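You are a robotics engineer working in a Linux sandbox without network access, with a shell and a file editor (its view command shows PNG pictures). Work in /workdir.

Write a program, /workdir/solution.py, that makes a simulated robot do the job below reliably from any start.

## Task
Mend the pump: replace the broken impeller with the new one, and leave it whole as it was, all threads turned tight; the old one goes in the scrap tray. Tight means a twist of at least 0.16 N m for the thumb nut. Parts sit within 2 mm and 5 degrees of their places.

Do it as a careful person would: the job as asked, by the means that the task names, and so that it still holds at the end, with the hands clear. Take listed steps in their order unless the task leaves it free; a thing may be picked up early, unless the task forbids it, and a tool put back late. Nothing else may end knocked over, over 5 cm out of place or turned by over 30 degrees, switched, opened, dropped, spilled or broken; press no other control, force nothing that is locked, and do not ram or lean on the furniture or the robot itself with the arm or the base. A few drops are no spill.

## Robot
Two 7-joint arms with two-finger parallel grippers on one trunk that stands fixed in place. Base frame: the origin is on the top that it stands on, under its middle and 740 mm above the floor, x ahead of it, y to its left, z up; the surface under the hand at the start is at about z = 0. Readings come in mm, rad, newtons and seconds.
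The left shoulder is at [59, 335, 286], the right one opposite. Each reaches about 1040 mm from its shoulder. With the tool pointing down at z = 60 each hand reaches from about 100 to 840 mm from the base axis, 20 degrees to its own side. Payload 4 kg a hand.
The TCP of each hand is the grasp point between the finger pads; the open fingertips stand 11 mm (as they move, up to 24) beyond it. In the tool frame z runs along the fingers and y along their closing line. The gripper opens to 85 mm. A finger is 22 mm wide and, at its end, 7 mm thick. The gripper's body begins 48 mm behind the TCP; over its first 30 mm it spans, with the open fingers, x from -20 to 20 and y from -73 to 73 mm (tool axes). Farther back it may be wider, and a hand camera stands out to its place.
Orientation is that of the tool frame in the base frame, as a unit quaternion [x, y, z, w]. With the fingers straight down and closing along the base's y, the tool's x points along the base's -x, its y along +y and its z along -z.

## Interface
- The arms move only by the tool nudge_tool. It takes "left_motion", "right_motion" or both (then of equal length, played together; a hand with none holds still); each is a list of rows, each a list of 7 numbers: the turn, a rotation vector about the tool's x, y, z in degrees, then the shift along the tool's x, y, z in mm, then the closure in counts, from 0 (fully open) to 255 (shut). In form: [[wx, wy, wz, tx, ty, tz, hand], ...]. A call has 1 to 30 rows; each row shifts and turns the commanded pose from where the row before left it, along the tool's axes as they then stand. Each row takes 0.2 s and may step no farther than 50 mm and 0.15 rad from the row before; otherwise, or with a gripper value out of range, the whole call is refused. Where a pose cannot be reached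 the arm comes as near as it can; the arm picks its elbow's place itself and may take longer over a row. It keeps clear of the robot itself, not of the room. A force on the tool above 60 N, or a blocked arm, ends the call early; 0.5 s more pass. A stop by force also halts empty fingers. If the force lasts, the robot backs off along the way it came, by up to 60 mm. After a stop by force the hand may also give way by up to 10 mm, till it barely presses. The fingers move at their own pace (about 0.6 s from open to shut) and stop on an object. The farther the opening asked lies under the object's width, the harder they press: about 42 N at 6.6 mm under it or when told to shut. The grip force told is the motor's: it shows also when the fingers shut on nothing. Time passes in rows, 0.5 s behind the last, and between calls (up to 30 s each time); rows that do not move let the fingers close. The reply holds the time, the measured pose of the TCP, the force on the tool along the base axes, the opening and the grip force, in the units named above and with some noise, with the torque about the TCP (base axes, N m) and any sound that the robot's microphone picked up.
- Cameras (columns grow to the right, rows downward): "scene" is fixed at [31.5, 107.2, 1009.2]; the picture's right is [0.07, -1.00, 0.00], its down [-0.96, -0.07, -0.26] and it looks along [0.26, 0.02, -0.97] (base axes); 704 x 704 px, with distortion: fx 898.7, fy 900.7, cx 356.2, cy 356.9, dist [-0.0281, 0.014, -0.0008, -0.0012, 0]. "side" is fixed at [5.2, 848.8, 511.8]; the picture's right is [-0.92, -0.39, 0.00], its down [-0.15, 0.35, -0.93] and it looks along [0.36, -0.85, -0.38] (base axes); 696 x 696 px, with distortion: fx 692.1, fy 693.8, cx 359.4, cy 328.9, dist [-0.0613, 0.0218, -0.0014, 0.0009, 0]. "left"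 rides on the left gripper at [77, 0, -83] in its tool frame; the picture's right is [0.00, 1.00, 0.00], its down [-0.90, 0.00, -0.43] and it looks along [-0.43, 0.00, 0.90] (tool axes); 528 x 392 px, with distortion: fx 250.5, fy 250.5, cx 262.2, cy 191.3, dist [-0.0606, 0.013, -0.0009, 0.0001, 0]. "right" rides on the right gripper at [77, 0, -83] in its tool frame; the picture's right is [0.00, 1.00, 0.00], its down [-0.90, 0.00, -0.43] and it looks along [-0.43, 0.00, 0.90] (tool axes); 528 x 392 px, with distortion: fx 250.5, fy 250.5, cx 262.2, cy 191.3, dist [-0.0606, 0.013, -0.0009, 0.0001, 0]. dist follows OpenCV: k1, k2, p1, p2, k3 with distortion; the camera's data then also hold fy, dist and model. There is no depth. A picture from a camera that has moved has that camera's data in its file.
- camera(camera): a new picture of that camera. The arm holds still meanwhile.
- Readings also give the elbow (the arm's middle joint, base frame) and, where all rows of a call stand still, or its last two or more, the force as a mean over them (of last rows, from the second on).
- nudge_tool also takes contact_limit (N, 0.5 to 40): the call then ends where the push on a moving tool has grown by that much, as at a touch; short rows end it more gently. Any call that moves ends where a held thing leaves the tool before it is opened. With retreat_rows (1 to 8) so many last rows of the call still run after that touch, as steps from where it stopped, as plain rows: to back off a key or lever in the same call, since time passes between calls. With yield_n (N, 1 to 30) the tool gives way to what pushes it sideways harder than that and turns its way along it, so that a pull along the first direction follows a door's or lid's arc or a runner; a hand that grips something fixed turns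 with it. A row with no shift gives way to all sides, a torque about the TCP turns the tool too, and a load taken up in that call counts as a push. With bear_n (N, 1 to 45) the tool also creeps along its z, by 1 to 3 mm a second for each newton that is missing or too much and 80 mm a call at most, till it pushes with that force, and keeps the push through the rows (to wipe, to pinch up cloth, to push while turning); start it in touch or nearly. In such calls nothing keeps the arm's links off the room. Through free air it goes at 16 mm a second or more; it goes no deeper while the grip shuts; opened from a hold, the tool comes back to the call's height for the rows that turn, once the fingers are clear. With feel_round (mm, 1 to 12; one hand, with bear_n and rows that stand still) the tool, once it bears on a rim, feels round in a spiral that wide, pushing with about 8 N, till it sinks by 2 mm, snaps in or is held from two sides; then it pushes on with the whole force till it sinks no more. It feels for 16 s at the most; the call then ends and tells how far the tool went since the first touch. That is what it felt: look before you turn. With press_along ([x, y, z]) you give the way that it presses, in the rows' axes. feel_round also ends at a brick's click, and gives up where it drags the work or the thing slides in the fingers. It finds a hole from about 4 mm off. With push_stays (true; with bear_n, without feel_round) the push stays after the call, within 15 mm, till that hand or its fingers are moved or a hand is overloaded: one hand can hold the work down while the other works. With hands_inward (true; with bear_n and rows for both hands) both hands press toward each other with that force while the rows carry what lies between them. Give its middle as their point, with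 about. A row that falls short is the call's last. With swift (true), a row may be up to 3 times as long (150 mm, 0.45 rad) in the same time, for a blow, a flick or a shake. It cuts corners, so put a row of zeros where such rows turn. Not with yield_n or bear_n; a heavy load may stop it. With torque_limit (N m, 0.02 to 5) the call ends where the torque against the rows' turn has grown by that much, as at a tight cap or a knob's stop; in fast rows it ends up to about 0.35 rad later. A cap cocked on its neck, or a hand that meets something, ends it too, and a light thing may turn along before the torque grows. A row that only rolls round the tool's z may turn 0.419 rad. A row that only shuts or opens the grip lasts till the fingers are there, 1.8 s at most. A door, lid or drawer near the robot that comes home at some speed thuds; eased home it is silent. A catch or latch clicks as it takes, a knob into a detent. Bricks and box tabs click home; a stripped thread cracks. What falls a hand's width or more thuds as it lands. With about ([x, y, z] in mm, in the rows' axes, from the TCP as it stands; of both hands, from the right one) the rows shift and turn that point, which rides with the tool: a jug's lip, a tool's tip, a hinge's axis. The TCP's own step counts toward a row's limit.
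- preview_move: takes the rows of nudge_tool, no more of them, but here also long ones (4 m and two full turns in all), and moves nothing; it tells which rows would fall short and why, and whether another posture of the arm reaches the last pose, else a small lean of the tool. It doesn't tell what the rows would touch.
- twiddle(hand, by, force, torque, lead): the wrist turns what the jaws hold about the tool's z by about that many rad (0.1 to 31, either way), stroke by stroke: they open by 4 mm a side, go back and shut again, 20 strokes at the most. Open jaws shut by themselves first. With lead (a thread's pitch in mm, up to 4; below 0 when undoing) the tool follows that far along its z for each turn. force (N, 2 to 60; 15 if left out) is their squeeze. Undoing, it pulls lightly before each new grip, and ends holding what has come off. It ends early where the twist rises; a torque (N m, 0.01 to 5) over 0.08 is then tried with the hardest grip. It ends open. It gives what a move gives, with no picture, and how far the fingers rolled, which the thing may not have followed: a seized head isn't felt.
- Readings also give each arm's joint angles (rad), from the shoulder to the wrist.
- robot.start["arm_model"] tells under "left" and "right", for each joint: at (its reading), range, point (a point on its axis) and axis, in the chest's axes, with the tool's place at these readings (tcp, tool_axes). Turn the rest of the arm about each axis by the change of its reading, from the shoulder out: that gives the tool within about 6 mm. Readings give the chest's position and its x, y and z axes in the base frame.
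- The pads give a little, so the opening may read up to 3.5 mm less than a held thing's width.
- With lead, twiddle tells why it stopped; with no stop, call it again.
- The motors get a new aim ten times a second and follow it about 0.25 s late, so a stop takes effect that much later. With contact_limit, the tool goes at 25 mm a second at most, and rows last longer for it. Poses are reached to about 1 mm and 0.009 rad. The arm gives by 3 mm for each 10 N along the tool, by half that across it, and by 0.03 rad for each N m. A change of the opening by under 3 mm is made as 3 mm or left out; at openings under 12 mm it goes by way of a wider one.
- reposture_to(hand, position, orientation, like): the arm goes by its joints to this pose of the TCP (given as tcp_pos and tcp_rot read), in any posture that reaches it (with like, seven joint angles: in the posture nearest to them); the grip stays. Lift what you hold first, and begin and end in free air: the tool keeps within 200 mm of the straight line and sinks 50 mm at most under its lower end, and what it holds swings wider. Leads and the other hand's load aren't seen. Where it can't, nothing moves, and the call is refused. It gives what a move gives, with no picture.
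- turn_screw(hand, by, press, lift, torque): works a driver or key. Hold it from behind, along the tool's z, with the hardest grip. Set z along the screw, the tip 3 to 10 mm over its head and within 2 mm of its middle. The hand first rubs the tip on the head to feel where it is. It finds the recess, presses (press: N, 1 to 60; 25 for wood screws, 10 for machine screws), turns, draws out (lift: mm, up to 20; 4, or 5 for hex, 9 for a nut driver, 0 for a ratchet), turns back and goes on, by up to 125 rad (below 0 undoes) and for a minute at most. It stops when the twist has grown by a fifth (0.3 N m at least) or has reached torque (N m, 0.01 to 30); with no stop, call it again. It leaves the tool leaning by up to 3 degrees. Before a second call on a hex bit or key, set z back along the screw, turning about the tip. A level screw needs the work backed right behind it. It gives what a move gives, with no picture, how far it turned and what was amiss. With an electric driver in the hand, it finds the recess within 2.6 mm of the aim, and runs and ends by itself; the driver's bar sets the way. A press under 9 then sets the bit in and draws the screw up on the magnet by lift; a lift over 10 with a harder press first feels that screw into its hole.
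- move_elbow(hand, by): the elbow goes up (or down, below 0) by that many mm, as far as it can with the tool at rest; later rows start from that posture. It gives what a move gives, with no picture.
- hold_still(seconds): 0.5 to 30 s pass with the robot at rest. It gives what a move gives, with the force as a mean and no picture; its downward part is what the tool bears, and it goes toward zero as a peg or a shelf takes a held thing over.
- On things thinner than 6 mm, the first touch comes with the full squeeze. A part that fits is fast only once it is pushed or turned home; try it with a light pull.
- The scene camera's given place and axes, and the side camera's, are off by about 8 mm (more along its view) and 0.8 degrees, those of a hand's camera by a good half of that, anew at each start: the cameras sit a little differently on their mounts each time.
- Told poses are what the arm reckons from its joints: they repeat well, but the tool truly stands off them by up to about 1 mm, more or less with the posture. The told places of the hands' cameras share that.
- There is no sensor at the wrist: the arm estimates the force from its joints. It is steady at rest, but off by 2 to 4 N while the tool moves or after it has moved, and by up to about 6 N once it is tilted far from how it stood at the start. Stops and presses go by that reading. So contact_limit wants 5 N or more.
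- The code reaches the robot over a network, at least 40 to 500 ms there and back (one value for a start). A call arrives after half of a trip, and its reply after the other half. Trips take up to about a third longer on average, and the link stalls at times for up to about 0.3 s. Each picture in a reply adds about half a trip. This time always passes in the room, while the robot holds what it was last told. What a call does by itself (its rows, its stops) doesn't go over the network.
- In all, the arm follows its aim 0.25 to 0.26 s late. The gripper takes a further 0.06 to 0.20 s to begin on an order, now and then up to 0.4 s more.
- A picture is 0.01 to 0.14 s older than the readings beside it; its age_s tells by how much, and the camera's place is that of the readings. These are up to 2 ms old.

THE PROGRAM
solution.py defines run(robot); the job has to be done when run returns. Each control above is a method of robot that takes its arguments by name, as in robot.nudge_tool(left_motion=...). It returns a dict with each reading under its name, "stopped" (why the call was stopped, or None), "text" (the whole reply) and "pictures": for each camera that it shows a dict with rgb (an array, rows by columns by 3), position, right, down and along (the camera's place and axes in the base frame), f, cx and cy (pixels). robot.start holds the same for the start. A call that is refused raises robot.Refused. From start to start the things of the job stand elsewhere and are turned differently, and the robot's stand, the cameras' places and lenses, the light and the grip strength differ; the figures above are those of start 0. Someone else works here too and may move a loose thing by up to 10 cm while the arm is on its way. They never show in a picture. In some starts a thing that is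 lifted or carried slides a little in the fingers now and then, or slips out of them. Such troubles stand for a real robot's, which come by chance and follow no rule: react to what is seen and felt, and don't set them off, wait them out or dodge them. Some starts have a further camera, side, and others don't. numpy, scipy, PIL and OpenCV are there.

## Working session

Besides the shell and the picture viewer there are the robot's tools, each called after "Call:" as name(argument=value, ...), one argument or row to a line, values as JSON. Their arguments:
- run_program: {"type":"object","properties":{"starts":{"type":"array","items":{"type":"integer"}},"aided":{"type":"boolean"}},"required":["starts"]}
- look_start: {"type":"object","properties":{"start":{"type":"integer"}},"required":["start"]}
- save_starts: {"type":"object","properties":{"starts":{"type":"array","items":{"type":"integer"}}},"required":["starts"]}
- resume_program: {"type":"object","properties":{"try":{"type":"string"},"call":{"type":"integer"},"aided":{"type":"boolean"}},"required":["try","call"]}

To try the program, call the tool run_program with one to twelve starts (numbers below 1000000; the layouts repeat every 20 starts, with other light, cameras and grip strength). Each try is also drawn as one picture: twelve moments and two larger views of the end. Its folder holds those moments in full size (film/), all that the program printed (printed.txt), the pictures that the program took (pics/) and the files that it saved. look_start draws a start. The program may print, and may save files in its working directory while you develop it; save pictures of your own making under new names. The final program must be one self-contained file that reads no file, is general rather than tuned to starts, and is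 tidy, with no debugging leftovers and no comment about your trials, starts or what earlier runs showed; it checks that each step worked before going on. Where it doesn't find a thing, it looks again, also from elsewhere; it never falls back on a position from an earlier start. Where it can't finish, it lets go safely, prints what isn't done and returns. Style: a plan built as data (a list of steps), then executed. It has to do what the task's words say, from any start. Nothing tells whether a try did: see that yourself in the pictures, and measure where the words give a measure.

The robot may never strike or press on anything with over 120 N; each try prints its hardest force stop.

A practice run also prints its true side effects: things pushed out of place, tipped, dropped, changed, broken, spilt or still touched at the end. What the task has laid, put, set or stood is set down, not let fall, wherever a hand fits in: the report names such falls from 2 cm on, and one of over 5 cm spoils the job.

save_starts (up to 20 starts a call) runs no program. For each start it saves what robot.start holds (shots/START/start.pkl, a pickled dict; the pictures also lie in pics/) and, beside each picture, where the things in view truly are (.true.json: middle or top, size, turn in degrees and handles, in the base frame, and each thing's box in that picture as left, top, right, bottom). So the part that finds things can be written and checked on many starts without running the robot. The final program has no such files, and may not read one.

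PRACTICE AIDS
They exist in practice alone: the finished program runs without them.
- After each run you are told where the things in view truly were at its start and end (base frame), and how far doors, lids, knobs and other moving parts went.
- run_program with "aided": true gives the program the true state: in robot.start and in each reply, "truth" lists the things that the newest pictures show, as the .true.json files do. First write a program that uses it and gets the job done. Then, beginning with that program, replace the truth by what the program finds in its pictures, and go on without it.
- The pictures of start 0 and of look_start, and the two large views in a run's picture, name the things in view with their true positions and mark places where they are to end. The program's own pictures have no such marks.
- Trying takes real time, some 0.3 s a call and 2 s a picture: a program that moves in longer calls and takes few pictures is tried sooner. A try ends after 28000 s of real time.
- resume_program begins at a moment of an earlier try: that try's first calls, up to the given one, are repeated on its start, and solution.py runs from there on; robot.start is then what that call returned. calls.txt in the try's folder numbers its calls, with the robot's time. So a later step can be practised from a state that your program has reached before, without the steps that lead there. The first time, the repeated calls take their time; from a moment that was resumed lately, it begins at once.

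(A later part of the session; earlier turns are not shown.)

```bash
cd /workdir; cat src/a_head.py src/b_shapes.py src/c_view.py
```

```text
"""Mend the pump: strip it, scrap the broken impeller, fit the new one, rebuild and tighten it.

The right arm does the work. Things are found and measured by fitting their outlines to the
pictures of its hand camera. Lengths are in mm and angles in degrees unless said otherwise.
"""
from contextlib import suppress
from copy import copy
from dataclasses import dataclass, field
from itertools import chain, islice, product

import cv2
import numpy as np
from scipy import ndimage
from scipy.spatial.transform import Rotation


class Trouble(Exception):
    """A step did not work."""


# ---------------------------------------------------------------- geometry

def rot(axis, degrees):
    return Rotation.from_euler(axis, degrees, degrees=True).as_matrix()


def wrap(angle, period=360.0):
    return (angle + period / 2) % period - period / 2


def ramp(value, low, high):
    return np.clip((value - low) / (high - low), 0.0, 1.0)


class Pose:
    """A position and a set of axes."""

    def __init__(self, pos=(0, 0, 0), axes=None, yaw=0.0):
        self.pos = np.array(pos, float)
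        self.axes = rot('z', yaw) if axes is None else np.array(axes, float)

    def __call__(self, points):
        return np.asarray(points, float) @ self.axes.T + self.pos

    def __mul__(self, other):
        return Pose(self(other.pos), self.axes @ other.axes)

    def inverse(self):
        return Pose(-self.axes.T @ self.pos, self.axes.T)

    def nudged(self, shift=(0, 0, 0), turn=(0, 0, 0)):
        """Shifted along, and turned about, the outer frame's axes."""
        turned = Rotation.from_rotvec(turn, degrees=True).as_matrix() @ self.axes
        return Pose(self.pos + shift, turned)

    @property
    def xy(self):
        return self.pos[:2]

    @property
    def yaw(self):
        return np.degrees(np.arctan2(self.axes[1, 0], self.axes[0, 0]))


def circle(radius, z, at=(0, 0), count=36):
    angles = np.linspace(0, 2 * np.pi, count, endpoint=False)
    return np.c_[at[0] + radius * np.cos(angles), at[1] + radius * np.sin(angles), np.full(count, z)]


def cylinder(radius, low, high, at=(0, 0)):
    return np.r_[circle(radius, low, at), circle(radius, high, at)]


def prism(corners, low, high):
    return np.array([[x, y, z] for z in (low, high) for x, y in corners], float)


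def box(xs, ys, zs):
    return prism([(x, y) for x in xs for y in ys], *zs)


def around(points, angles):
    return [points @ rot('z', angle).T for angle in angles]


# ---------------------------------------------------------------- what things look like

@dataclass(eq=False)
class Shape:
    colour: str
    pieces: list                                 # convex solids, as their corners
    holes: list = field(default_factory=list)    # rims of dark holes, as (x, y, z, radius)
    foot_holes: list = field(default_factory=list)   # those that are seen from below
    covers: list = field(default_factory=list)   # solids that hide part of the outline
    period: float = 0.0                          # turn after which it looks the same; 0 if round

    def solids(self, pose):
        return [pose(solid) for solid in self.pieces + self.covers]

    @property
    def middle(self):
        return self.pieces[0].mean(axis=0)

    def span(self, pose):
        """The heights of its lowest and its highest corner at this pose."""
        heights = np.concatenate(self.solids(pose))[:, 2]
        return heights.min(), heights.max()

    def least_turned(self, pose, yaw):
        """The upright pose that looks like this one and is turned least from a yaw."""
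        return Pose(pose.pos, yaw=yaw + (self.period and wrap(pose.yaw - yaw, self.period)))


# The pump's frame: the origin is on the table under its shaft, and x runs along the spout.
STUD_ANGLES = (60, 180, 300)
STUDS = [rot('z', angle) @ [51, 0, 0] for angle in STUD_ANGLES]
SPOUT = cylinder(11, 30, 70) @ rot('y', 90).T + [0, 0, 12]
EAR = prism([(30, -13.6), (56, -8.3), (60, -4), (60, 4), (56, 8.3), (30, 13.6)], 1.5, 3.3)
VANES = around(box((-22.8, 22.8), (-1.1, 1.1), (0, 14.8)), (0, 60, 120))

NUT = Shape('yellow', [cylinder(11.6, 8.8, 20.6), cylinder(7, 0, 8.8)], [(0, 0, 20.6, 3.1)], [(0, 0, 0, 3.1)])
CAP = Shape('red', [np.r_[cylinder(7.9, 0, 11), circle(7.4, 12.2)]], foot_holes=[(0, 0, 0, 3.1)])
TRAP = Shape('green', [cylinder(28.9, 0, 38.8)], [(0, 0, 38.8, 13.7)])
HOUSING = Shape('white', [cylinder(37.6, 0, 40.6), cylinder(16.2, 40.6, 60.6), SPOUT],
                [(0, 0, 60.6, 13.3)], period=360)
HOUSING_MOUTH = Shape('white', [cylinder(16.2, 59.6, 60.6)], HOUSING.holes)
RING = Shape('white', [cylinder(36.8, 1.5, 3.3), cylinder(20.5, 3.3, 14.7)] + around(EAR, STUD_ANGLES),
             [(0, 0, 14.7, 17.6)] + [(x, y, 3.2, 3.7) for x, y, _ in STUDS],
             [(0, 0, 1.5, 17.6)] + [(x, y, 1.5, 3.7) for x, y, _ in STUDS], period=120)
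IMPELLER = Shape('blue', [cylinder(22.9, 0, 2.2)] + VANES, [(0, 0, 15.7, 3.1)], [(0, 0, 0, 3.1)], period=60)
BROKEN_IMPELLER = Shape('tan', [cylinder(22.9, 0, 2.2), cylinder(8, 0, 15.7)], [(0, 0, 15.7, 3.1)], [(0, 0, 0, 3.1)])
TRAY = Shape('yellow', [np.concatenate([np.r_[circle(9.3, 0, (x, y)), circle(11.5, 21.5, (x, y))]
                                        for x in (-31, 31) for y in (-36.2, 36.2)])], period=180)
TRAY_WALLS = Shape('yellow', around(box((39, 42.5), (-47.7, 47.7), (0, 21.5)), (0, 180))
                   + around(box((-42.5, 42.5), (44.2, 47.7), (0, 21.5)), (0, 180)))
BOARD = Shape('wood', [box((-84.7, 84.7), (-69.8, 69.8), (4, 22))], period=180,
              covers=[cylinder(42, 18, 112), SPOUT + [0, 0, 66], box((-32, 32), (-62, -20), (18, 55))]
              + [cylinder(13, 60, 140, stud) for stud in STUDS])
BARE_PUMP = Shape('wood', BOARD.pieces + [cylinder(42, 18, 66), BOARD.covers[2]]
                  + [cylinder(5, 60, 126, stud) for stud in STUDS])
THREE_NUTS = Shape('yellow', [cylinder(11.6, 121.8, 133.6, stud) for stud in STUDS],
                   [(x, y, 133.6, 3.1) for x, y, _ in STUDS], period=120)


def fingertip(opening):
    """How far the fingertips stand beyond the TCP at this opening."""
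    return 10.8 + 0.925 * (np.sqrt(57.15 ** 2 - (37.6 - (85 - opening) / 2) ** 2) - 43.04)


def finger_solids(opening):
    """The fingers and their links as convex solids in the tool frame."""
    tip, half = fingertip(opening), opening / 2
    pad = box((-11, 11), (half, half + 8), (tip - 38, tip))
    knuckle = np.r_[box((-14, 14), (half + 6, half + 17), (tip - 19, tip - 19)),
                    box((-14, 14), (half + 3, half + 34), (tip - 56, tip - 50))]
    link = np.r_[box((-19, 19), (half + 10, half + 40), (tip - 60, tip - 45)),
                 box((-19, 19), (8, 66), (-75, -75))]
    palm = box((-22, 22), (-45, 45), (-75, -55))
    return [solid * [1, side, 1] for solid in (pad, knuckle, link) for side in (1, -1)] + [palm]


# ---------------------------------------------------------------- pictures

def mat_colour(rgb, hint=None):
    """The mat's colour in this picture: its commonest tint, near the hinted one if given."""
    pixels = rgb[::3, ::3].reshape(-1, 3)
    logs = np.log(pixels)
    tints = logs[:, [0, 2]] - logs[:, [1]]
    if hint is None:
        greenish = tints.sum(axis=1) < -0.1
        tint = np.median(tints[greenish], axis=0)
    else:
        tint = np.log(hint[[0, 2]] / hint[1])
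    for radius in (0.07, 0.05, 0.04):
        near = (np.linalg.norm(tints - tint, axis=1) < radius) & (pixels[:, 1] > 55)
        if near.mean() < 0.03:
            return hint
        tint = tints[near].mean(axis=0)
    return np.median(pixels[near], axis=0)


class Lens:
    """How a camera differs from what is told of it: its place on its mount and its focal length."""

    def __init__(self):
        self.adjust(np.zeros(7))

    def adjust(self, errors):
        self.errors = np.array(errors)
        self.mount = Pose().nudged(errors[:3], errors[3:6])
        self.zoom = 1 + errors[6] / 100


class View:
    """A picture with its camera, and its colours measured against the mat's."""

    def __init__(self, picture, lens, mat_hint=None, hiding=()):
        axes = np.array([picture['right'], picture['down'], picture['along']], float).T
        self.told = Pose(picture['position'], axes)
        self.lens = lens
        self.focal = np.array([picture['f'], picture.get('fy', picture['f'])], float)
        self.centre = np.array([picture['cx'], picture['cy']], float)
        self.dist = np.array(picture.get('dist', np.zeros(5)), float)
        rgb = cv2.GaussianBlur(np.asarray(picture['rgb'], np.float32), (0, 0), 0.7) + 4
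        self.mat = mat_colour(rgb, mat_hint)
        self.rgb = rgb / self.mat.astype(np.float32)
        self.size = rgb.shape[:2]
        self.hidden = self.paint(hiding, grow=2)
        self.maps = {}

    @property
    def camera(self):
        return self.told * self.lens.mount

    def project(self, points):
        local = self.camera.inverse()(points)
        flat = np.clip(local[..., :2] / np.maximum(local[..., 2:], 1.0), -3, 3)
        k1, k2, p1, p2, k3 = self.dist
        x, y = flat[..., 0], flat[..., 1]
        r2 = np.minimum(x * x + y * y, 2.5)
        gain = 1 + r2 * (k1 + r2 * (k2 + r2 * k3))
        bent = np.stack([x * gain + 2 * p1 * x * y + p2 * (r2 + 2 * x * x),
                         y * gain + 2 * p2 * x * y + p1 * (r2 + 2 * y * y)], axis=-1)
        return bent * self.focal * self.lens.zoom + self.centre

    def on_level(self, pixel, z):
        """Where a pixel's ray meets the level z."""
        bent = (np.reshape(pixel, (1, 1, 2)) - self.centre) / (self.focal * self.lens.zoom)
        flat = cv2.undistortPoints(bent, np.eye(3), self.dist).ravel()
        camera = self.camera
        ray = camera.axes @ [*flat, 1.0]
        return camera.pos + ray * (z - camera.pos[2]) / min(ray[2], -1e-3)

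    def paint(self, solids, grow=0):
        """A mask of the pixels that these convex solids cover."""
        mask = np.zeros(self.size, np.uint8)
        for solid in solids:
            hull = cv2.convexHull(np.round(self.project(solid) * 16).astype(np.int32))
            cv2.fillConvexPoly(mask, hull, 1, shift=4)
        return cv2.dilate(mask, np.ones((2 * grow + 1,) * 2, np.uint8)) > 0

    def behind(self, solids):
        """The same view, less what these solids hide."""
        view = copy(self)
        view.hidden = self.hidden | self.paint(solids, grow=2)
        return view

    def shows(self, pixels, margin=3):
        """Which of these pixels lie in the picture and clear of the fingers."""
        limits = np.array(self.size[::-1]) - 1
        inside = ((pixels >= margin) & (pixels <= limits - margin)).all(axis=-1)
        return inside & ~self.at(self.hidden, pixels)

    def at(self, image, pixels):
        nearest = np.clip(np.round(pixels).astype(int), 0, np.array(self.size[::-1]) - 1)
        return image[nearest[..., 1], nearest[..., 0]]

    def share(self, colour):
        """How much each pixel, from 0 to 1, is of this colour."""
        if colour not in self.maps:
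            logs = np.log(self.rgb)
            if colour == 'mat':
                logs = cv2.GaussianBlur(logs, (0, 0), 1.2)
            red, blue = logs[..., 0] - logs[..., 1], logs[..., 2] - logs[..., 1]
            self.maps[colour] = COLOURS[colour](red, blue, logs.mean(axis=2)).astype(np.float32)
        return self.maps[colour]


# Colours by log(red / green), log(blue / green) and log(brightness), all relative to the mat.
COLOURS = {
    'wood': lambda r, b, v: (ramp(r, .14, .24) * ramp(r, .58, .48)
                             * ramp(b, -.08, -.16) * ramp(b, -.65, -.5)),
    'tan': lambda r, b, v: ramp(r, .12, .22) * ramp(b, -.1, -.18) * ramp(b, -.58, -.42),
    'yellow': lambda r, b, v: ramp(b, -.3, -.55) * ramp(r, -.05, .05) * ramp(r, .7, .6),
    'blue': lambda r, b, v: ramp(b - r, .25, .55) * ramp(r, -.05, -.2) * ramp(b, .03, .12),
    'green': lambda r, b, v: ramp(-r - b, .2, .45) * ramp(r, -.05, -.15) * ramp(b, -.05, -.15),
    'red': lambda r, b, v: ramp(r, .4, .7) * ramp(b, -.4, -.25),
    'white': lambda r, b, v: (np.maximum(ramp(v, .15, .3), ramp(r + b, .05, .11) * ramp(v, -.35, -.15))
                              * ramp(np.hypot(r - .1, b - .03), .26, .18)),
    'mat': lambda r, b, v: (ramp(np.abs(r + b + .01), .085, .065) * ramp(np.abs(r - b - .05), .21, .17)
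                            * ramp(v, -.7, -.55) * ramp(v, .6, .5)),
}
```

```bash
cd /workdir; cat src/h_hands.py | head -260
```

```text
class Job(Eyes):
    """The steps of the repair. Each can be tried again from wherever it was left."""

    def get_ready(self):
        middle = np.r_[self.right.shoulder[:2] + (320, 100), 410, self.right.stance[3:]]
        for arm, goal in ((self.left, self.left.rest), (self.right, middle)):
            arm.move(arm.stance + (goal - arm.stance) * (0.15, 0.15, 0.6, 0, 0), goal, climb=25)
        self.right.swing([*MEETING, -90, 0])

    # ------------------------------------------------------------ taking hold

    def grasps(self, part, pose, yaws, lean=0):
        """Stances that hold a part which stands at this pose."""
        yaws = np.asarray(yaws, float)
        leans = np.full(len(yaws), float(lean))
        tips = pose([0, 0, part.grip.tips + 11 * abs(np.sin(np.radians(lean)))])
        return self.arm.unwound(np.c_[tips - fingertip(part.grip.width) * attitude(yaws, leans)[..., 2], yaws, leans])

    def best_grasp(self, part, for_seat=False):
        """The best way to take a part; with for_seat, one in which it can also be put in its place."""
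        pose = self.pose_of(part)
        if not is_upright(pose):
            return None
        yaws = pose.yaw + part.grip.hand_yaws
        room = self.room(less=[pose, self.pump] if self.on_pump(part) else [pose])
        slants = [(0, 0)]
        if not (self.on_pump(part) or for_seat):
            slants = product((0, -15, 15), range(-30, 31, 5))
        options = [(skew, self.grasps(part, pose, yaws + skew, lean)) for skew, lean in slants]
        stances = np.concatenate([stances for _, stances in options])
        merit = np.concatenate([self.rate(stances, part.grip.opening, room) - abs(skew) for skew, stances in options])
        if for_seat:
            seat, room = self.seat_of(part), self.room(less=[self.pump])
            merit += [self.rate(self.grasps(part, seat, yaw + seat.yaw - pose.yaw + np.arange(0, 360, part.key)),
                                part.grip.opening, room).max() for yaw in yaws]
        return stances[merit.argmax()] if np.isfinite(merit).any() else None

    def reach_for(self, part, choose):
        """Bring the open fingers round a part, in the grasp that choose gives, looking twice on the way."""
        arm = self.arm
        for _ in range(5):
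            grasp, planned = choose(), self.pose_of(part)
            if grasp is None:
                return False
            on_part, above = planned.inverse() * tool_of(grasp), part.shape.span(Pose())[1] - part.grip.tips
            if abs(arm.width - part.grip.opening) > 3:
                self.travel(arm.stance + UP * max(0, CARRY + 25 - arm.stance[2]))
                arm.open(part.grip.opening)
            self.travel(grasp + UP * 95)
            for rise in (above + 10, None):
                if not self.sight(part, self.look()) or apart(planned, self.pose_of(part)) > 6:
                    break
                grasp = arm.unwound(stance_of(self.pose_of(part) * on_part))
                if rise:
                    arm.move(grasp + UP * (rise + 35))
                    arm.lower(grasp + UP * rise, push=8, climb=5)
            else:
                arm.settle(grasp + UP * (above + 4))
                if arm.lower(grasp) > 3.5:
                    raise Trouble(f'the fingers do not go round the {part.name}')
                return True
        raise Trouble(f'the {part.name} does not stay put')

    def take_hold(self, part, grip):
        """Note how the part that the fingers are shut on sits in them."""
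        if abs(self.arm.width - grip.width) > grip.leeway:
            raise Trouble(f'the fingers have not got the {part.name}')
        pose = self.pose_of(part)
        found = fit([part.shape], pose, [self.look()], (2, 2, 0.2, 0, 0, 0.7 * bool(part.shape.period)))
        self.held, self.grip = part, grip
        self.hold = self.arm.tool.inverse() * (found.pose if found.support > 0.4 else pose)

    def check_hold(self, view):
        """See how far the held part has slid in the fingers; tells the height of its foot."""
        shape, pose = self.held.shape, self.pose_of(self.held)
        give = (0, 0, 2, 0, 0, 0.5 * bool(shape.period))
        found = max((fit([shape], pose.nudged((0, 0, -slide)), [view], give, (3, 2))
                     for slide in (0, 3, 6, 9, -3)), key=lambda found: found.count)
        if found.support > 0.4 and abs(found.pose.pos[2] - pose.pos[2]) > 2.3:
            self.hold = self.arm.tool.inverse() * found.pose
        return self.pose_of(self.held).pos[2]

    def pick(self, part, for_seat=False):
        """Take a part and lift it clear; False if there is no such grasp."""
        if not self.reach_for(part, lambda: self.best_grasp(part, for_seat)):
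            return False
        if part is LOCK_CAP and part not in self.loose:     # held still, it would snap home again
            self.arm.snatch()
            self.loose[part] = self.seat_of(part).nudged((0, 0, 6.5))
        else:
            self.arm.shut()
        self.take_hold(part, part.grip)
        self.lift()
        return True

    def lift(self):
        """Raise the held part clear of the pump or the ground; if it sticks on the pump, leave it there."""
        arm, part = self.arm, self.held
        pose, start = self.pose_of(part), arm.stance
        self.loose[part] = pose
        if not self.on_pump(part):
            return arm.move(start + UP * 5, climb=4)
        arm.move(start + UP * max(0, part.mouth + 12 - pose.pos[2]), climb=4)
        view = self.look()
        if self.pump_lifted(part, view) or part is CLAMP_RING and self.housing_lifted(view):
            arm.lower(start - UP * 10, push=12)
            del self.loose[part]
            self.let_go()
            raise Trouble(f'the {part.name} sticks on the pump')

    # ------------------------------------------------------------ setting down

    def holding_at(self, pose):
        """The stance that brings the held part to this pose."""
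        return self.arm.unwound(stance_of(pose * self.hold.inverse()))

    def free_place(self):
        """A pose on the bare mat, near the pump, with room for the held part and the hand.

        It is upright if the part is held by its top, and else as the part hangs.
        """
        part, opening = self.held, self.grip.opening
        hanging = Pose(yaw=self.pose_of(part).yaw) if self.grip is part.grip else Pose(axes=self.pose_of(part).axes)
        hanging.pos[2] = max(0, -part.shape.span(hanging)[0])
        kept = [pose(cylinder(60, 0, 20)) for other, pose in self.loose.items()
                if other is NEW_IMPELLER and other is not part]
        room = self.room(more=kept + TRAY.solids(self.tray))
        places = FLOOR[::4, ::4].reshape(-1, 3)
        places = places[(places[:, 0] > 110) & (places[:, 0] < BACK - 30) & (np.abs(places[:, 1] + 40) < 290)]
        for arm, clear in ((self.right, 280), (self.left, 210)):
            places = places[np.linalg.norm((places - arm.shoulder)[:, :2], axis=1) > clear]
        options = []
        for yaw in range(0, 360, 30):
            pose = Pose(yaw=yaw) * hanging
            now = self.holding_at(pose)
            if is_upright(pose):
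                later = min(self.grasps(part, pose, part.grip.hand_yaws + pose.yaw),
                            key=lambda grasp: abs(wrap(grasp[3] - now[3])))
            else:
                _, stances, merit = proper_grasps(part, pose)
                later = stances[np.argmax(merit - stances[:, 4])]
            now, later = (self.arm.unwound(grasp + np.pad(places, ((0, 0), (0, 2)))) for grasp in (now, later))
            gap = room.solids_gap(part.shape.solids(pose), places)
            merit = (np.where(gap > 8, np.minimum(gap, 22), -np.inf)
                     + (self.rate(now, opening, room) + self.rate(later, opening, room)) / 2
                     - np.linalg.norm(places - self.pump.pos, axis=1) / 15
                     - np.abs(now[:, 3] - self.arm.stance[3]) / 60)
            options.append((merit.max(), pose.nudged(places[merit.argmax()])))
        merit, pose = max(options, key=lambda option: option[0])
        if not np.isfinite(merit):
            raise Trouble(f'there is no room for the {part.name}')
        return pose

    def set_down(self, pose):
        """Stand the held part at a pose, by touch, and see that it stands there."""
        arm, part = self.arm, self.held
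        self.travel(self.holding_at(pose) + UP * 65)
        self.check_hold(self.look())
        arm.lower(self.holding_at(pose) + UP * 12, push=8, climb=5)
        arm.lower(self.holding_at(pose) - UP * 5)
        if self.check_hold(self.look()) > pose.pos[2] + 10:
            self.bare &= ~footprint(pose(part.shape.pieces[0]), grow=6)
            raise Trouble(f'something is under the {part.name}')
        self.loose[part] = upright(self.pose_of(part), self.ground(pose.xy))
        self.let_go()
        arm.move(arm.stance + UP * 50)
        if not self.sight(part, self.look()):
            raise Trouble(f'the {part.name} did not stay where it was set down')

    def let_go(self):
        """Open the fingers and raise them clear of the part."""
        top = self.held.shape.span(self.pose_of(self.held))[1]
        self.held = None
        self.arm.open(self.grip.opening)
        self.arm.move(self.arm.stance + UP * (top + fingertip(self.grip.width) + 8 - self.arm.stance[2]), climb=6)

    # ------------------------------------------------------------ putting in place

    def fetch(self, part):
        """Take a part so that it can go on the pump; if it lies badly for that, move it first."""
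        for _ in range(2):
            if self.pick(part, for_seat=True):
                return
            if not self.pick(part):
                break
            self.set_down(self.free_place())
        raise Trouble(f'the hand cannot get at the {part.name}')

    def line_up(self, part, turn):
        """Hold the part just above its place, measuring both afresh on the way."""
        for _ in range(4):
            for z in (CARRY, part.mouth + 10):
                goal = self.holding_at(self.seat_of(part, z).nudged(turn=(0, 0, turn)))
                if z == CARRY:
                    self.travel(goal)
                else:
                    self.arm.lower(goal, push=8, climb=5)
                view = self.look()
                self.check_hold(view)
                if not self.sight_pump(view):
                    break
            else:
                return
        raise Trouble('the pump does not stay put')

    def guide_in(self, part, depth, turn):
        """Bring the held part down its place until its foot rests at this height."""
        arm = self.arm
        for aside in SECOND_TRIES:
            self.line_up(part, turn)
            shift = np.r_[arm.tool.axes[:2, :2] @ aside, 0]
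            above, below = (self.holding_at(self.seat_of(part, z).nudged(shift, (0, 0, turn)))
                            for z in (part.mouth + 4, depth - 2 - part.push / 2))
            arm.settle(above)
            arm.lower(below, part.push)
            if -2.5 < self.check_hold(self.look()) - depth < part.slack:
                del self.loose[part]
                return
            self.lift()
        raise Trouble(f'the {part.name} does not go in')

    def check_seat(self, part):
        for view in islice(self.looks_around(self.pump.xy), 3):
            height = self.above_seat(part, view)
            if height is not None and abs(height) < 3.5:
                return
        self.loose[part] = self.seat_of(part)
        raise Trouble(f'the {part.name} is not seen in its place')

    def check_spout(self):
        view = self.look_down(self.pump.xy, yaw=self.pump.yaw + 180)
        found = self.sight_pump(view) and settle_on(HOUSING, self.seat_of(PUMP_HOUSING), view, 4)
        if not found:
            raise Trouble('the spout is not to be seen')
        if abs(wrap(found.pose.yaw - self.pump.yaw)) > 3:
            self.loose[PUMP_HOUSING] = found.pose
            raise Trouble('the spout does not point as it did')

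    def take_off(self, part):
        if part not in self.loose:
            self.check_seat(part)
        if not self.pick(part):
            raise Trouble(f'the hand cannot get at the {part.name}')
        self.set_down(self.free_place())

    def scrap(self, part):
        if not self.pick(part):
            if self.in_tray(part):
                return
            raise Trouble(f'the hand cannot get at the {part.name}')
        for _ in range(4):
            poses = [Pose([*self.tray.xy, TRAY_FLOOR], yaw=yaw) for yaw in range(0, 360, 15)]
            stances = np.array([self.holding_at(pose) for pose in poses])
            askew = np.abs(wrap(stances[:, 3] - self.tray.yaw, 180))    # the fingers open along the tray
            merit = self.rate(stances, part.grip.opening, self.room(less=[self.tray])) - np.maximum(askew - 30, 0)
            if not np.isfinite(merit).any():
                raise Trouble('the hand cannot get at the tray')
            pose = poses[merit.argmax()]
            self.travel(self.holding_at(pose) + UP * 100)
            if self.sight_tray(self.look()) and np.linalg.norm(self.tray.xy - pose.xy) < 5:
```

```bash
cd /workdir; cat src/h_hands.py | tail -n +261
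```

```text
                return self.set_down(pose)
        raise Trouble('the tray does not stay put')

    def put_on(self, part):
        if part in self.loose:
            self.fetch(part)
            turns = np.arange(0, 360, part.key)
            stances = np.array([self.holding_at(self.seat_of(part).nudged(turn=(0, 0, turn))) for turn in turns])
            merit = self.rate(stances, part.grip.opening, self.room(less=[self.pump]))
            merit -= np.abs(stances[:, 3] - self.arm.stance[3]) / 60
            self.guide_in(part, part.seat[2], turns[merit.argmax()])
            self.let_go()
        self.check_seat(part)
        if part is PUMP_HOUSING:
            self.check_spout()

    # ------------------------------------------------------------ the thumb nuts

    def stroke_range(self, nut):
        """The least and the greatest yaw between which the hand has room to turn on a nut."""
        stances = self.grasps(nut, self.seat_of(nut), np.arange(0, 360, 3))
        stances = stances[np.argsort(stances[:, 3])]
        gaps = self.room(less=[self.pump]).hand_gap(stances, nut.grip.opening)
        for margin in (5, 1, -3):
            runs, count = ndimage.label(self.arm.reaches(stances) & (gaps > margin))
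            yaws = max((stances[runs == run, 3] for run in range(1, count + 1)), key=len, default=[])
            if len(yaws) > 10:
                spare = max(0, yaws[-1] - yaws[0] - 200) / 2
                return yaws[0] + spare, yaws[-1] - spare
        raise Trouble(f'the hand has no room to turn {nut.name}')

    def nut_grasp(self, nut, end):
        """The stance round a nut on its stud, at one end of the hand's range."""
        return self.grasps(nut, self.seat_of(nut), [self.stroke_range(nut)[end]])[0]

    def reach_for_nut(self, nut, end):
        self.reach_for(nut, lambda: self.nut_grasp(nut, end))

    def centre_on(self, nut):
        """Follow a nut with the open fingers: many strokes make the pump creep."""
        if not self.sight_pump(self.look()):
            raise Trouble('the pump has moved')
        self.arm.settle(self.grasps(nut, self.seat_of(nut), [self.arm.stance[3]])[0])

    def run_nut(self, nut, turns):
        """Turn a nut on by so many turns (below 0: off), or till it is firm. Ends holding it."""
        arm = self.arm
        low, high = self.stroke_range(nut)
        strokes = int(abs(360 * turns) / (high - low)) + 1
        angle = 360 * turns / strokes
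        for stroke in range(1, strokes + 1):
            arm.shut()
            if abs(arm.width - nut.grip.width) > nut.grip.leeway:
                raise Trouble(f'the fingers have not got {nut.name}')
            before = arm.stance[3]
            press = 1.2 if turns > 0 and self.turns[nut] < 1 else 0
            arm.roll(angle, PITCH, press, torque_limit=FIRM if turns > 0 else 2 * FIRM)
            self.turns[nut] += (before - arm.stance[3]) / 360
            if arm.stopped and turns < 0:
                raise Trouble(f'{nut.name} does not turn')
            if arm.stopped or stroke == strokes:
                return
            arm.open(nut.grip.opening)
            arm.roll(-angle, press=-press)
            if stroke % 7 == 0:
                self.centre_on(nut)

    def unscrew(self, nut):
        if nut in self.loose:
            return self.take_off(nut)
        self.reach_for_nut(nut, end=0)
        self.run_nut(nut, -max(self.turns[nut] + 0.4, 1))
        self.turns[nut] = 0
        self.take_hold(nut, nut.grip)
        self.lift()
        self.set_down(self.free_place())

    def screw_on(self, nut):
        if nut in self.loose:
            self.turns[nut] = 0
            self.fetch(nut)
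            turn = self.stroke_range(nut)[1] - self.holding_at(self.seat_of(nut))[3]
            self.guide_in(nut, self.seat_of(nut).pos[2], turn)
            self.held = None
        else:
            self.reach_for_nut(nut, end=1)
        self.run_nut(nut, max(THREAD_TURNS - 0.25 - self.turns[nut], 0.1))
        self.arm.open(nut.grip.opening)
        height = self.above_seat(nut, self.look(), heights=(0, 3, 6))
        if height is None:
            self.check_seat(nut)
        elif height > 3:
            self.turns[nut] = max(0, THREAD_TURNS - height / PITCH)
            raise Trouble(f'{nut.name} has not run down')

    def tighten(self, nut):
        """Turn a nut till the wrist feels it snug, then on with the hardest grip till it is firm."""
        self.reach_for_nut(nut, end=1)
        low, high = self.stroke_range(nut)
        span = min(high - low, 85)
        for _ in range(int(1300 / span)):
            snug = self.arm.twiddle(span, SNUG)
            self.arm.move(self.nut_grasp(nut, end=1))
            if snug:
                self.run_nut(nut, 0.3)
                self.turns[nut] = THREAD_TURNS
                return self.arm.open(nut.grip.opening)
        raise Trouble(f'{nut.name} does not get tight')

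    # ------------------------------------------------------------ ending

    def check_scrap(self, part):
        self.sight_tray(self.look_down(self.tray.xy))
        self.sight(part, self.look())
        if not self.in_tray(part):
            self.scrap(part)

    def stand_clear(self):
        self.travel(LOOKOUTS[2])

    # ------------------------------------------------------------ after trouble

    def recover(self, part=None):
        """Get the hands free, and the part of the step that failed into its seat or onto its foot."""
        self.free_hands()
        if part in self.loose:
            self.stand_up(part)

    def free_hands(self):
        """Put down what is held, or note where it was lost; leave the right hand at work, open and lifted."""
        arm, part = self.arm, self.held
        if part and not arm.gripping:
            self.loose[part] = upright(self.pose_of(part), self.ground(self.pose_of(part).xy))
            self.held = None
        if arm.closure == SHUT and not self.held:
            arm.open(min(max(arm.width + 8, 30), 85))
        if abs(arm.stance[4]) > 45:
            arm.move(np.r_[arm.stance[:4], 0])
            arm.swing([*MEETING, 120 * arm.outward, 0])
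        if self.held:
            self.lift()
            pose = self.free_place()
            self.travel(self.holding_at(pose) + UP * 45)
            arm.lower(self.holding_at(pose) - UP * 5, climb=3)
            self.loose[part] = self.pose_of(part)
            self.let_go()
        arm.move(arm.stance + UP * max(0, CARRY + 25 - arm.stance[2]), climb=8)
        if arm is self.left:
            arm.swing(arm.rest)
            self.arm = self.right
        self.right.swing([*MEETING, -90, 0])

    def give_up(self):
        """Put down right here whatever the hand still holds."""
        if self.held and self.arm.gripping:
            self.arm.lower(self.arm.stance - UP * self.arm.stance[2], climb=4)
            self.let_go()
        self.free_hands()

    def stand_up(self, part):
        """Find a part and handle it till it stands upright: on the mat, in the tray or in its seat."""
        for _ in range(4):
            before = self.loose[part]
            pose = self.loose[part] = self.locate(part)
            if is_upright(pose):
                if abs(pose.pos[2] - self.ground(pose.xy)) < 2.5 and self.ground(pose.xy) < BOARD_TOP:
                    yaw = before.yaw + 45 * (part is OLD_IMPELLER)      # try other vanes than the last time
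                    self.loose[part] = part.shape.least_turned(upright(pose, self.ground(pose.xy)), yaw)
                    return
                if self.sight_pump(self.look()) and self.in_seat(part, pose):
                    del self.loose[part]
                    return
            self.gather(part)
            if self.grip is part.foot_grip and abs(self.hold.axes[1, 2]) < 0.11:
                self.hand_over()
            self.free_hands()
        raise Trouble(f'the {part.name} does not come to stand')

    def in_seat(self, part, pose):
        seat = self.seat_of(part)
        turned = part.shape.period and abs(wrap(pose.yaw - seat.yaw, part.shape.period))
        return np.linalg.norm(pose.pos - seat.pos) < 3 and turned < 2.5

    def gather(self, part):
        """Take a part as it lies: properly, or anyhow if there is no room for that or it has just failed."""
        arm, pose = self.arm, self.loose[part]
        others = [solid for other in PARTS if other is not part for solid in other.shape.solids(self.pose_of(other))]
        room = self.room(less=[pose, self.pump], more=BARE_PUMP.solids(self.pump) + others)
        for grasps in (rough_grasps, proper_grasps) if self.misses % 2 else (proper_grasps, rough_grasps):
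            grip, stances, merit = grasps(part, pose)
            stances = arm.unwound(stances)
            merit += self.rate(stances, grip.opening, room, margin=-3)
            if np.isfinite(merit).any():
                break
        else:
            raise Trouble(f'the hand cannot get at the {part.name}')
        grasp = stances[merit.argmax()]
        above = grasp + UP * (part.shape.span(pose)[1] + fingertip(grip.width) + 10 - grasp[2])
        arm.open(grip.opening)
        self.travel(above + UP * 30)
        arm.settle(above)
        arm.lower(grasp)
        self.misses += 1
        arm.shut()
        if grasps is rough_grasps:
            grip.width = arm.width
        self.take_hold(part, grip)
        self.lift()
        self.misses = 0

    def hand_over(self):
        """Pass a part that the right hand has by its foot over to the left hand."""
        part, left, right = self.held, self.left, self.right
        side, _, along = self.hold.axes[:, 2]
        slant = np.degrees(np.arctan2(side, along))
        yaw, lean = (MEETING_YAW - 180, slant - 90) if slant > -30 else (MEETING_YAW - 360, slant + 90)
        right.swing([*MEETING, yaw, 0])
        self.check_hold(self.look())
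        right.move(np.r_[MEETING, yaw, lean])
        pose = self.pose_of(part)
        axis = pose.axes[:, 2]
        tips = max(part.grip.tips, part.foot_grip.tips + 2)
        grasp = np.r_[pose([0, 0, tips + fingertip(part.grip.width)]),
                      np.degrees([np.arctan2(axis[1], axis[0]) + np.pi, np.arccos(axis[2])])]
        ready, near = (grasp + gap * np.r_[axis, 0, 0] for gap in (70, 22))
        left.open(min(part.grip.width + 14, 85))
        try:
            left.move(np.r_[ready[:3] + 60 * axis, 230, 0], ready)
            left.settle(near)
            left.move(grasp, contact_limit=8)
            left.shut()
        except Trouble:
            left.open(part.grip.opening)
            left.draw_back()
            raise
        right.open(self.grip.opening)
        self.arm, self.grip, self.hold = left, part.grip, left.tool.inverse() * pose
        right.draw_back()
```

```bash
cd /workdir; ls -t runs/061_start251/pics/*.png | wc -l; ls runs/061_start251/pics | grep png | sed 's/_.*//' | sort -n | uniq | tr '\n' ' '; echo; awk '{print $1,$2,$4}' runs/061_start251/calls.txt | grep -v -E "nudge_tool|camera"
```

```text
189
000 008 011 013 016 018 021 023 029 032 071 107 145 179 214 249 282 314 320 322 324 332 334 336 341 344 351 355 359 363 365 368 402 434 436 438 442 446 449 452 486 507 509 511 516 520 522 526 529 534 541 543 546 547 549 553 556 563 565 567 571 575 578 582 585 589 591 593 597 601 603 607 610 615 617 619 623 627 629 633 636 640 642 645 650 654 659 662 666 668 670 672 676 680 683 686 689 692 699 702 706 710 712 715 719 723 725 731 735 739 742 747 751 753 760 764 768 771 778 781 783 787 791 795 798 802 806 808 815 819 821 826 829 836 839 841 848 853 857 860 865 868 870 877 907 925 928 931 935 938 940 947 977 999 1001 1004 1011 1014 1016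 1023 1053 1083 1113 1144 1174 1205 1235 1269 1287 1289 1292 1309 1312 1325 1328 1338 1341 1355 1358 1371 1374 1386 1388 1390 1392 1393 
4 23.1 reposture_to
289 466.0 reposture_to
485 962.6 reposture_to
1226 2312.3 twiddle
1228 2327.8 twiddle
1247 2372.1 twiddle
1260 2409.4 twiddle
1275 2453.2 twiddle
1277 2466.6 twiddle
1292 2499.6 twiddle
1307 2533.0 twiddle
```

```bash
cd /workdir; cat src/g_job.py
```

```text
# ---------------------------------------------------------------- the parts

@dataclass
class Grip:
    width: float        # of the part, where the fingers take it
    opening: float      # of the fingers round it
    tips: float         # how far the fingertips stand from the part's foot
    jaws: tuple = tuple(range(0, 180, 15))   # directions across the part in which the fingers may close
    aside: float = 0    # how far to the left of that line they stand
    leeway: float = 4   # by how much the width that they find may differ

    @property
    def hand_yaws(self):
        return np.add.outer(self.jaws, (90, 270)).ravel()


@dataclass(eq=False)
class Part:
    name: str
    shape: Shape
    seat: tuple         # its foot's place in the pump's frame
    mouth: float        # the height of its foot from which the pump guides it
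    grip: Grip          # from its top
    foot_grip: Grip     # from its foot, should it have tumbled
    key: float = 15     # it fits again after this turn
    push: float = 6     # newtons that seat it
    slack: float = 2.2  # it has gone in if it comes this near to its seat


NUTS = [Part(f'thumb nut {number}', NUT, (x, y, 113), 121, Grip(24, 33, 5), Grip(14, 28, 7.5), slack=1.2)
        for number, (x, y, _) in enumerate(STUDS, 1)]
CLAMP_RING = Part('clamp ring', RING, (0, 0, 109), 127, Grip(41, 52, 4.8),
                  Grip(74, 85, 7, jaws=(90, 210, 330), aside=6.5), key=360)
PUMP_HOUSING = Part('housing', HOUSING, (0, 0, 66), 105, Grip(33, 44, 45),
                    Grip(75, 85, 38, jaws=(60, 90, 120)), key=360)
COIN_TRAP = Part('coin trap', TRAP, (0, 0, 66), 100, Grip(58, 68, 22, jaws=(30, 90, 150)),
                 Grip(58, 70, 20), key=360)
LOCK_CAP = Part('lock cap', CAP, (0, 0, 87), 96, Grip(16, 27, 1.3), Grip(16, 27, 5.5), push=18)
OLD_IMPELLER = Part('broken impeller', BROKEN_IMPELLER, (0, 0, 71), 96, Grip(46, 52, 6.5, jaws=(120,), leeway=32),
                    Grip(46, 58, 5))
NEW_IMPELLER = Part('new impeller', IMPELLER, (0, 0, 71), 96, Grip(46, 52, 3, jaws=(0, 60, 120)),
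                    Grip(46, 58, 5), key=60, slack=9)
STACK = [CLAMP_RING, PUMP_HOUSING, COIN_TRAP, LOCK_CAP]
PARTS = [*NUTS, *STACK, OLD_IMPELLER, NEW_IMPELLER]

THREAD_TURNS = 6.15         # from where a nut catches to where it bears on the ring
SNUG, FIRM = 0.25, 0.45     # N m, as the wrist reads them
CARRY = 152                 # what travels at this height clears the pump
BOARD_TOP, TRAY_FLOOR = 22, 4
LOOKOUTS = [(400, -190, 320, 0, -20), (380, 110, 320, 0, -20), (270, -30, 320, 0, -20),
            (270, -230, 320, -90, -20), (240, 150, 320, -90, -20), (200, -90, 320, -90, -20)]
MEETING, MEETING_YAW = (400, -150, 410), 80     # where the hands meet, and the way from right to left
SECOND_TRIES = [(0, 0), (0, 0), (1.2, 0), (-1.2, 0), (0, 1.2), (0, -1.2), (2.2, 0), (-2.2, 0)]


def apart(first, second):
    """How much two poses differ, in mm or degrees."""
    return max(np.linalg.norm(first.xy - second.xy), abs(wrap(first.yaw - second.yaw)))


def upright(pose, z):
    return Pose([*pose.xy, z], yaw=pose.yaw)


def is_upright(pose):
    return pose.axes[2, 2] > np.cos(np.radians(6))


def in_reach(xy):
    from_shoulders = np.linalg.norm(np.abs(xy) - SHOULDER, axis=-1)
    return (np.abs(xy - np.array([255, -30])) < (235, 350)).all(axis=-1) & (from_shoulders > 120)


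def proper_grasps(part, pose):
    """Stances that take a fallen part by its top if that is up, else by its foot: (grip, stances, merits)."""
    axis = pose.axes[:, 2]
    grip, inward, facing = (part.grip, -1, 0.78) if axis[2] > 0.33 else (part.foot_grip, 1, 0.22)
    lines = [pose.axes @ rot('z', jaw)[:, 0] for jaw in grip.jaws]
    if abs(axis[2]) < 0.87:
        lines = [np.cross(axis, (0, 0, 1))]
    stances, merits = [], []
    for line, turn, lean in product(lines, (90, 270), range(-30, 31, 5)):
        yaw = np.degrees(np.arctan2(line[1], line[0])) + turn
        side, closing, along = attitude(yaw, lean).T
        z = grip.tips + grip.width / 2 * abs(closing @ axis) - inward * 11 * abs(side @ axis)
        tips = pose([0, 0, z]) + grip.aside * np.cross(axis, line) + 7.5 * (along - (along @ axis) * axis)
        tips[2] = max(tips[2], part.shape.span(pose)[0] - 1 + 11 * abs(side[2]))
        stances.append([*tips - fingertip(grip.width) * along, yaw, lean])
        merits.append(1.7 * abs(lean) - 40 * abs(closing @ axis) if inward * along @ axis > facing else -np.inf)
    return grip, np.array(stances), np.array(merits)


def rough_grasps(part, pose):
    """Stances that pinch a fallen part across its middle, just to move it: (grip, stances, merits)."""
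    corners, middle = np.concatenate(part.shape.solids(pose)), pose(part.shape.middle)
    z = max(middle[2] - 9, corners[:, 2].min() + 2)
    stances, widths = [], []
    for yaw, lean in product(range(0, 360, 15), range(-40, 31, 10)):
        side, closing, along = attitude(yaw, lean).T
        across = (corners - middle) @ closing
        tips = np.r_[middle[:2] + 6 * along[:2], z + 11 * abs(side[2])] + (across.min() + across.max()) / 2 * closing
        stances.append([*tips - fingertip(np.ptp(across)) * along, yaw, lean])
        widths.append(np.ptp(across))
    widths, opening = np.array(widths), min(max(widths) + 8, 85)
    merits = np.where(widths < opening - 7, -widths, -np.inf)
    return Grip(min(*widths, opening), opening, 0), np.array(stances), merits


class Eyes:
    """Looking and getting about: knows where things are, and keeps the hand clear of them."""

    def __init__(self, robot):
        self.robot = robot
        self.left, self.right = Arm(robot, 'left'), Arm(robot, 'right')
        self.arm = self.right                                   # the one at work
        self.lens, self.mat = Lens(), None
        self.bare = np.zeros(FLOOR.shape[:2], bool)
        self.pump = self.tray = None
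        self.loose = {}                                         # part: its pose, if off the pump
        self.turns = {nut: THREAD_TURNS for nut in NUTS}        # how far each nut is screwed on
        self.held = self.grip = self.hold = None                # a part, its grip, its pose in the tool frame
        self.misses = 0                                         # grasps at a fallen part that failed in a row

    # ------------------------------------------------------------ what is where

    def seat_of(self, part, z=None):
        if z is None:
            z = part.seat[2] + PITCH * (THREAD_TURNS - max(0, self.turns.get(part, THREAD_TURNS)))
        return self.pump * Pose([*part.seat[:2], z])

    def pose_of(self, part):
        if part is self.held:
            return self.arm.tool * self.hold
        return self.loose.get(part) or self.seat_of(part)

    def on_pump(self, part, within=10):
        return np.linalg.norm(self.pose_of(part).xy - self.seat_of(part).xy) < within

    def in_tray(self, part):
        return np.linalg.norm(self.pose_of(part).xy - self.tray.xy) < 28

    def ground(self, xy):
        """The height of what a thing that lies here rests on."""
        for pose, shape, z in ((self.pump, BOARD, BOARD_TOP), (self.tray, TRAY, TRAY_FLOOR)):
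            if pose and (np.abs(pose.inverse()([*xy, 0])[:2]) < shape.pieces[0].max(axis=0)[:2]).all():
                return z
        return 0

    def room(self, less=(), more=()):
        things = [(self.pump, BOARD), (self.tray, TRAY_WALLS)]
        things += [(pose, part.shape) for part, pose in self.loose.items() if part is not self.held]
        solids = [solid for pose, shape in things if pose and pose not in less for solid in shape.solids(pose)]
        return Room(self.bare, solids + list(more))

    def claim(self, shape, pose):
        """Take the ground under a known thing off the map of unknown clutter."""
        for piece in shape.pieces:
            self.bare |= footprint(pose(piece), grow=3) & (FLOOR[..., 0] < BACK)

    # ------------------------------------------------------------ getting about

    def travel(self, goal):
        """Go up, across and down to a stance, by way of the middle if the hand can't turn on the way."""
        arm, room = self.arm, self.room()
        if arm.wound_up:
            arm.swing([*MEETING, 120 * arm.outward, 0])
        here, goal = arm.stance, arm.unwound(goal)
        below = here[2] - self.held.shape.span(self.pose_of(self.held))[0] if self.held else 25
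        up, over = (stance + UP * max(0, CARRY + below - stance[2]) for stance in (here, goal))
        middle = [290, np.clip((here[1] + goal[1]) / 2, -200, 100), max(up[2], over[2])]
        ways = [up, over], [up, np.r_[middle, here[3:]], np.r_[middle, goal[3:]], over]
        way = max(ways, key=lambda way: min(room.hand_gap(between(way)[:-1 or None], arm.width).min(initial=3), 3))
        arm.move(*way, goal)
        if np.abs(arm.stance - goal).max() > 4:
            arm.settle(goal)

    def rate(self, stances, opening, room, margin=2):
        """How good each stance is; -inf where it is out of reach or the hand has no room."""
        gap = room.hand_gap(stances, opening)
        roll = np.abs(self.arm.wrist_roll(stances) + 14 * self.arm.outward)
        merit = np.minimum(gap, 18) - roll / 30 - 2 * np.abs(stances[:, 4])
        return np.where(self.arm.reaches(stances) & (gap > margin), merit, -np.inf)

    def look(self):
        arm = self.arm
        picture = self.robot.camera(camera=arm.side)['pictures'][arm.side]
        view = View(picture, self.lens, self.mat, [arm.tool(solid) for solid in finger_solids(arm.width)])
        if self.pump:
            self.bare |= bare_mat(view)
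        return view

    def look_down(self, xy, z=225, yaw=-90):
        """A view from over a place, or from as near to that as the hand has room."""
        wish = np.array([*xy, z, yaw, 0])
        changes = product((0, -50), [0], range(0, 161, 40), range(-180, 180, 30), [0])
        stances = self.arm.unwound(wish + sorted(changes, key=lambda change: np.abs(change).sum()))
        fine = self.arm.reaches(stances) & (self.room().hand_gap(stances, self.arm.width) > 15)
        self.travel(stances[fine][0] if fine.any() else LOOKOUTS[2])
        return self.look()

    def looks_around(self, xy):
        """Views from ever farther from a place."""
        yield self.look_down(xy, 225, self.arm.stance[3])
        yield self.look_down(xy, 260, self.arm.stance[3] + 120)
        for stance in sorted(LOOKOUTS, key=lambda stance: np.linalg.norm(stance[:2] - xy)):
            self.travel(stance)
            yield self.look()

    def past_hand(self, view):
        return view.behind(self.held.shape.solids(self.pose_of(self.held))) if self.held else view

    # ------------------------------------------------------------ finding things

    def survey(self):
        """Find the pump, measure the camera against it, and then find the tray and the new impeller."""
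        self.pump, views, boards = None, [], []
        for stance in LOOKOUTS:
            self.travel(stance)
            views.append(self.look())
            self.mat = np.median([view.mat for view in views], axis=0)
            self.bare |= bare_mat(views[-1])
            boards += [fit([BOARD], found.pose, views[-1:], (30, 30, 15, 1, 1, 10))
                       for found in search(BOARD, views[-1], 0, in_reach)[:2]]
            if len(views) >= 3 and any(found.support > 0.6 and found.count > 100 for found in boards):
                break
        else:
            raise Trouble('the pump is not to be seen')
        pump = upright(max(boards, key=lambda found: found.count * found.support).pose, 0)
        views = self.calibrate(pump, views)
        self.bare = np.any([bare_mat(view) for view in views], axis=0)
        self.claim(BOARD, self.pump)
        self.tray = self.seek('the tray', TRAY, self.pump.xy, views)
        self.loose[NEW_IMPELLER] = self.seek('the new impeller', IMPELLER, self.pump.xy, views)

    def calibrate(self, pump, far):
        near = [self.look_down(pump.xy + (0, aside), z, yaw)
                for aside, z, yaw in ((40, 220, -10), (-40, 250, -70), (40, 235, -130), (-30, 220, -190))]
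        give, lens_give = (30, 30, 0, 0, 0, 10), (5, 5, 10, 0.5, 0.5, 0.5, 0.6)
        pump = match_outline(BOARD, pump, near[0], 40, range(-6, 7, 3))[1]
        pump = fit([BOARD], pump, near, give, (16, 10, 6), lens_give).pose
        pump = max((pump, pump.nudged(turn=(0, 0, 180))),
                   key=lambda pose: sum(match_outline(THREE_NUTS, pose, view, 12, [0])[0] for view in near))
        pump = fit([BOARD, THREE_NUTS], pump, near, give, (12, 8, 5, 3), lens_give).pose
        pump = fit([BOARD, THREE_NUTS], pump, near + far, give, (6, 4, 3, 2, 2), lens_give).pose
        if min(fit([BOARD, THREE_NUTS], pump, [view], (0.5,) * 3 + (0,) * 3, (2,)).support for view in near) < 0.6:
            self.lens.adjust(np.zeros(7))
            raise Trouble('the views of the pump do not agree')
        self.pump = pump
        return far + near

    def seek(self, name, shape, near, views=(), taken=()):
        """Search for a thing in these views and then in new ones, starting near a place."""
        def candidates(view):
            for z in (0,) if shape in (BOARD, TRAY) else (0, BOARD_TOP, TRAY_FLOOR):
                def allowed(xy):
                    return (in_reach(xy) and (shape in (BOARD, TRAY) or self.ground(xy) == z)
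                            and all(np.linalg.norm(xy - other) > 15 for other in taken))
                yield from (found for found in search(shape, view, z, allowed)
                            if found.support > 0.6 and allowed(found.pose.xy))

        for batch in chain([views], ([self.past_hand(view)] for view in self.looks_around(near))):
            found = [found for view in batch for found in candidates(view)]
            if found:
                pose = max(found, key=lambda found: found.count * found.support ** 2).pose
                self.claim(shape, pose)
                return pose
        raise Trouble(f'{name} is not to be seen')

    def likely_places(self, part, alike):
        """Where the middle of a lost part may be: in its seat, where it was lost, or where views suggest."""
        if self.on_pump(part, within=40):
            yield self.seat_of(part)(part.shape.middle)
        yield self.loose[part](part.shape.middle)
        floor = FLOOR[::2, ::2][in_reach(FLOOR[::2, ::2, :2])]
        last, views = self.loose[part].xy, []
        odds = np.exp(-np.linalg.norm(floor[:, :2] - last, axis=1) / 400) * (1 + self.bare[cell_of(floor)]) / 2
        for view in self.looks_around(last):
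            views.append(view.behind(alike))
            vote, place = likeliest_place(part.shape, views, floor, odds)
            if vote > 0.04:
                yield place
                odds[np.linalg.norm(floor[:, :2] - place[:2], axis=1) < 30] = 0

    def locate(self, part):
        """The pose of a part that may lie any way up, from three close views."""
        things = [(other.shape, self.pose_of(other)) for other in PARTS if other is not part] + [(TRAY, self.tray)]
        alike = [solid for shape, pose in things if shape.colour == part.shape.colour for solid in shape.solids(pose)]
        for place in self.likely_places(part, alike):
            for _ in range(2):
                hiding = [solid for solid in alike if part in NUTS or solid[:, 2].max() > place[2]]
                views = [self.look_down(place[:2], place[2] + 95, yaw).behind(hiding) for yaw in (-30, -130, -230)]
                at_seat = np.linalg.norm(place - self.seat_of(part)(part.shape.middle)) < 15
                found = fit_any_way(part.shape, place, views, part.seat[2] if at_seat else 0)
                aimed, place = place, found.pose(part.shape.middle)
                if found.support < 0.33 or np.linalg.norm(place - aimed) < 15 or not in_reach(place[:2]):
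                    break
            if found.support > 0.47 and found.count > 60:
                return found.pose
        raise Trouble(f'the {part.name} is not to be seen')

    def sight_pump(self, view):
        """Measure the pump in this view, or else find it again. Tells whether it was where expected."""
        found = fit([BOARD], upright(self.pump, 0), [self.past_hand(view)], (2, 2, 0.4, 0, 0, 1.5), (6, 3, 2, 2))
        if found.support > 0.6 and found.count > 60:
            self.pump = upright(found.pose, 0)
            return True
        pump = self.seek('the pump', BOARD, self.pump.xy, [self.past_hand(view)])
        self.pump = BOARD.least_turned(pump, self.pump.yaw)
        return False

    def sight(self, part, view):
        """Measure a part in this view, or else find it again. Tells whether it was where expected."""
        if part not in self.loose:
            return self.sight_pump(view)
        before = self.loose[part]
        found = settle_on(part.shape, before, view, 14)
        if found and found.support > 0.55:
            self.loose[part] = found.pose
            return True
        others = [pose.xy for other, pose in self.loose.items() if other is not part]
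        pose = self.seek(f'the {part.name}', part.shape, before.xy, [view], others)
        self.loose[part] = part.shape.least_turned(pose, before.yaw)
        return False

    def sight_tray(self, view):
        view = self.past_hand(view)
        found = settle_on(TRAY, self.tray, view, 10)
        there = found and found.support > 0.5 and found.count > 40
        self.tray = found.pose if there else self.seek('the tray', TRAY, self.tray.xy, [view])
        return there

    def pump_lifted(self, part, view):
        """Whether the pump has come up with a part that is being drawn off it."""
        fits = [fit([BOARD], self.pump.nudged((0, 0, rise)), [self.past_hand(view)], (3, 3, 5, 2, 2, 2), (8, 4, 2))
                for rise in (0, 8, 16)]
        return max(fits, key=lambda found: found.count).pose([*part.seat[:2], 0])[2] > 5

    def housing_lifted(self, view):
        """Whether the housing has come up with the clamp ring."""
        pose = self.pose_of(CLAMP_RING).nudged(np.subtract(PUMP_HOUSING.seat, CLAMP_RING.seat))
        return fit([HOUSING_MOUTH], pose, [view], (1, 1, 2, 0, 0, 0), (4, 2, 2)).support > 0.3

    def above_seat(self, part, view, heights=(0,)):
        """How far above its seat the view shows a part on the pump; None if it is not seen there."""
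        if not self.sight_pump(view):
            return None
        seat = self.seat_of(part, part.seat[2])
        found = max((fit([part.shape], seat.nudged((0, 0, height)), [view], (0.5, 0.5, 2, 0, 0, 0), (4, 2, 2))
                     for height in heights), key=lambda found: found.count)
        there = found.support > 0.3 and np.linalg.norm(found.pose.xy - seat.xy) < 2
        return found.pose.pos[2] - part.seat[2] if there else None
```

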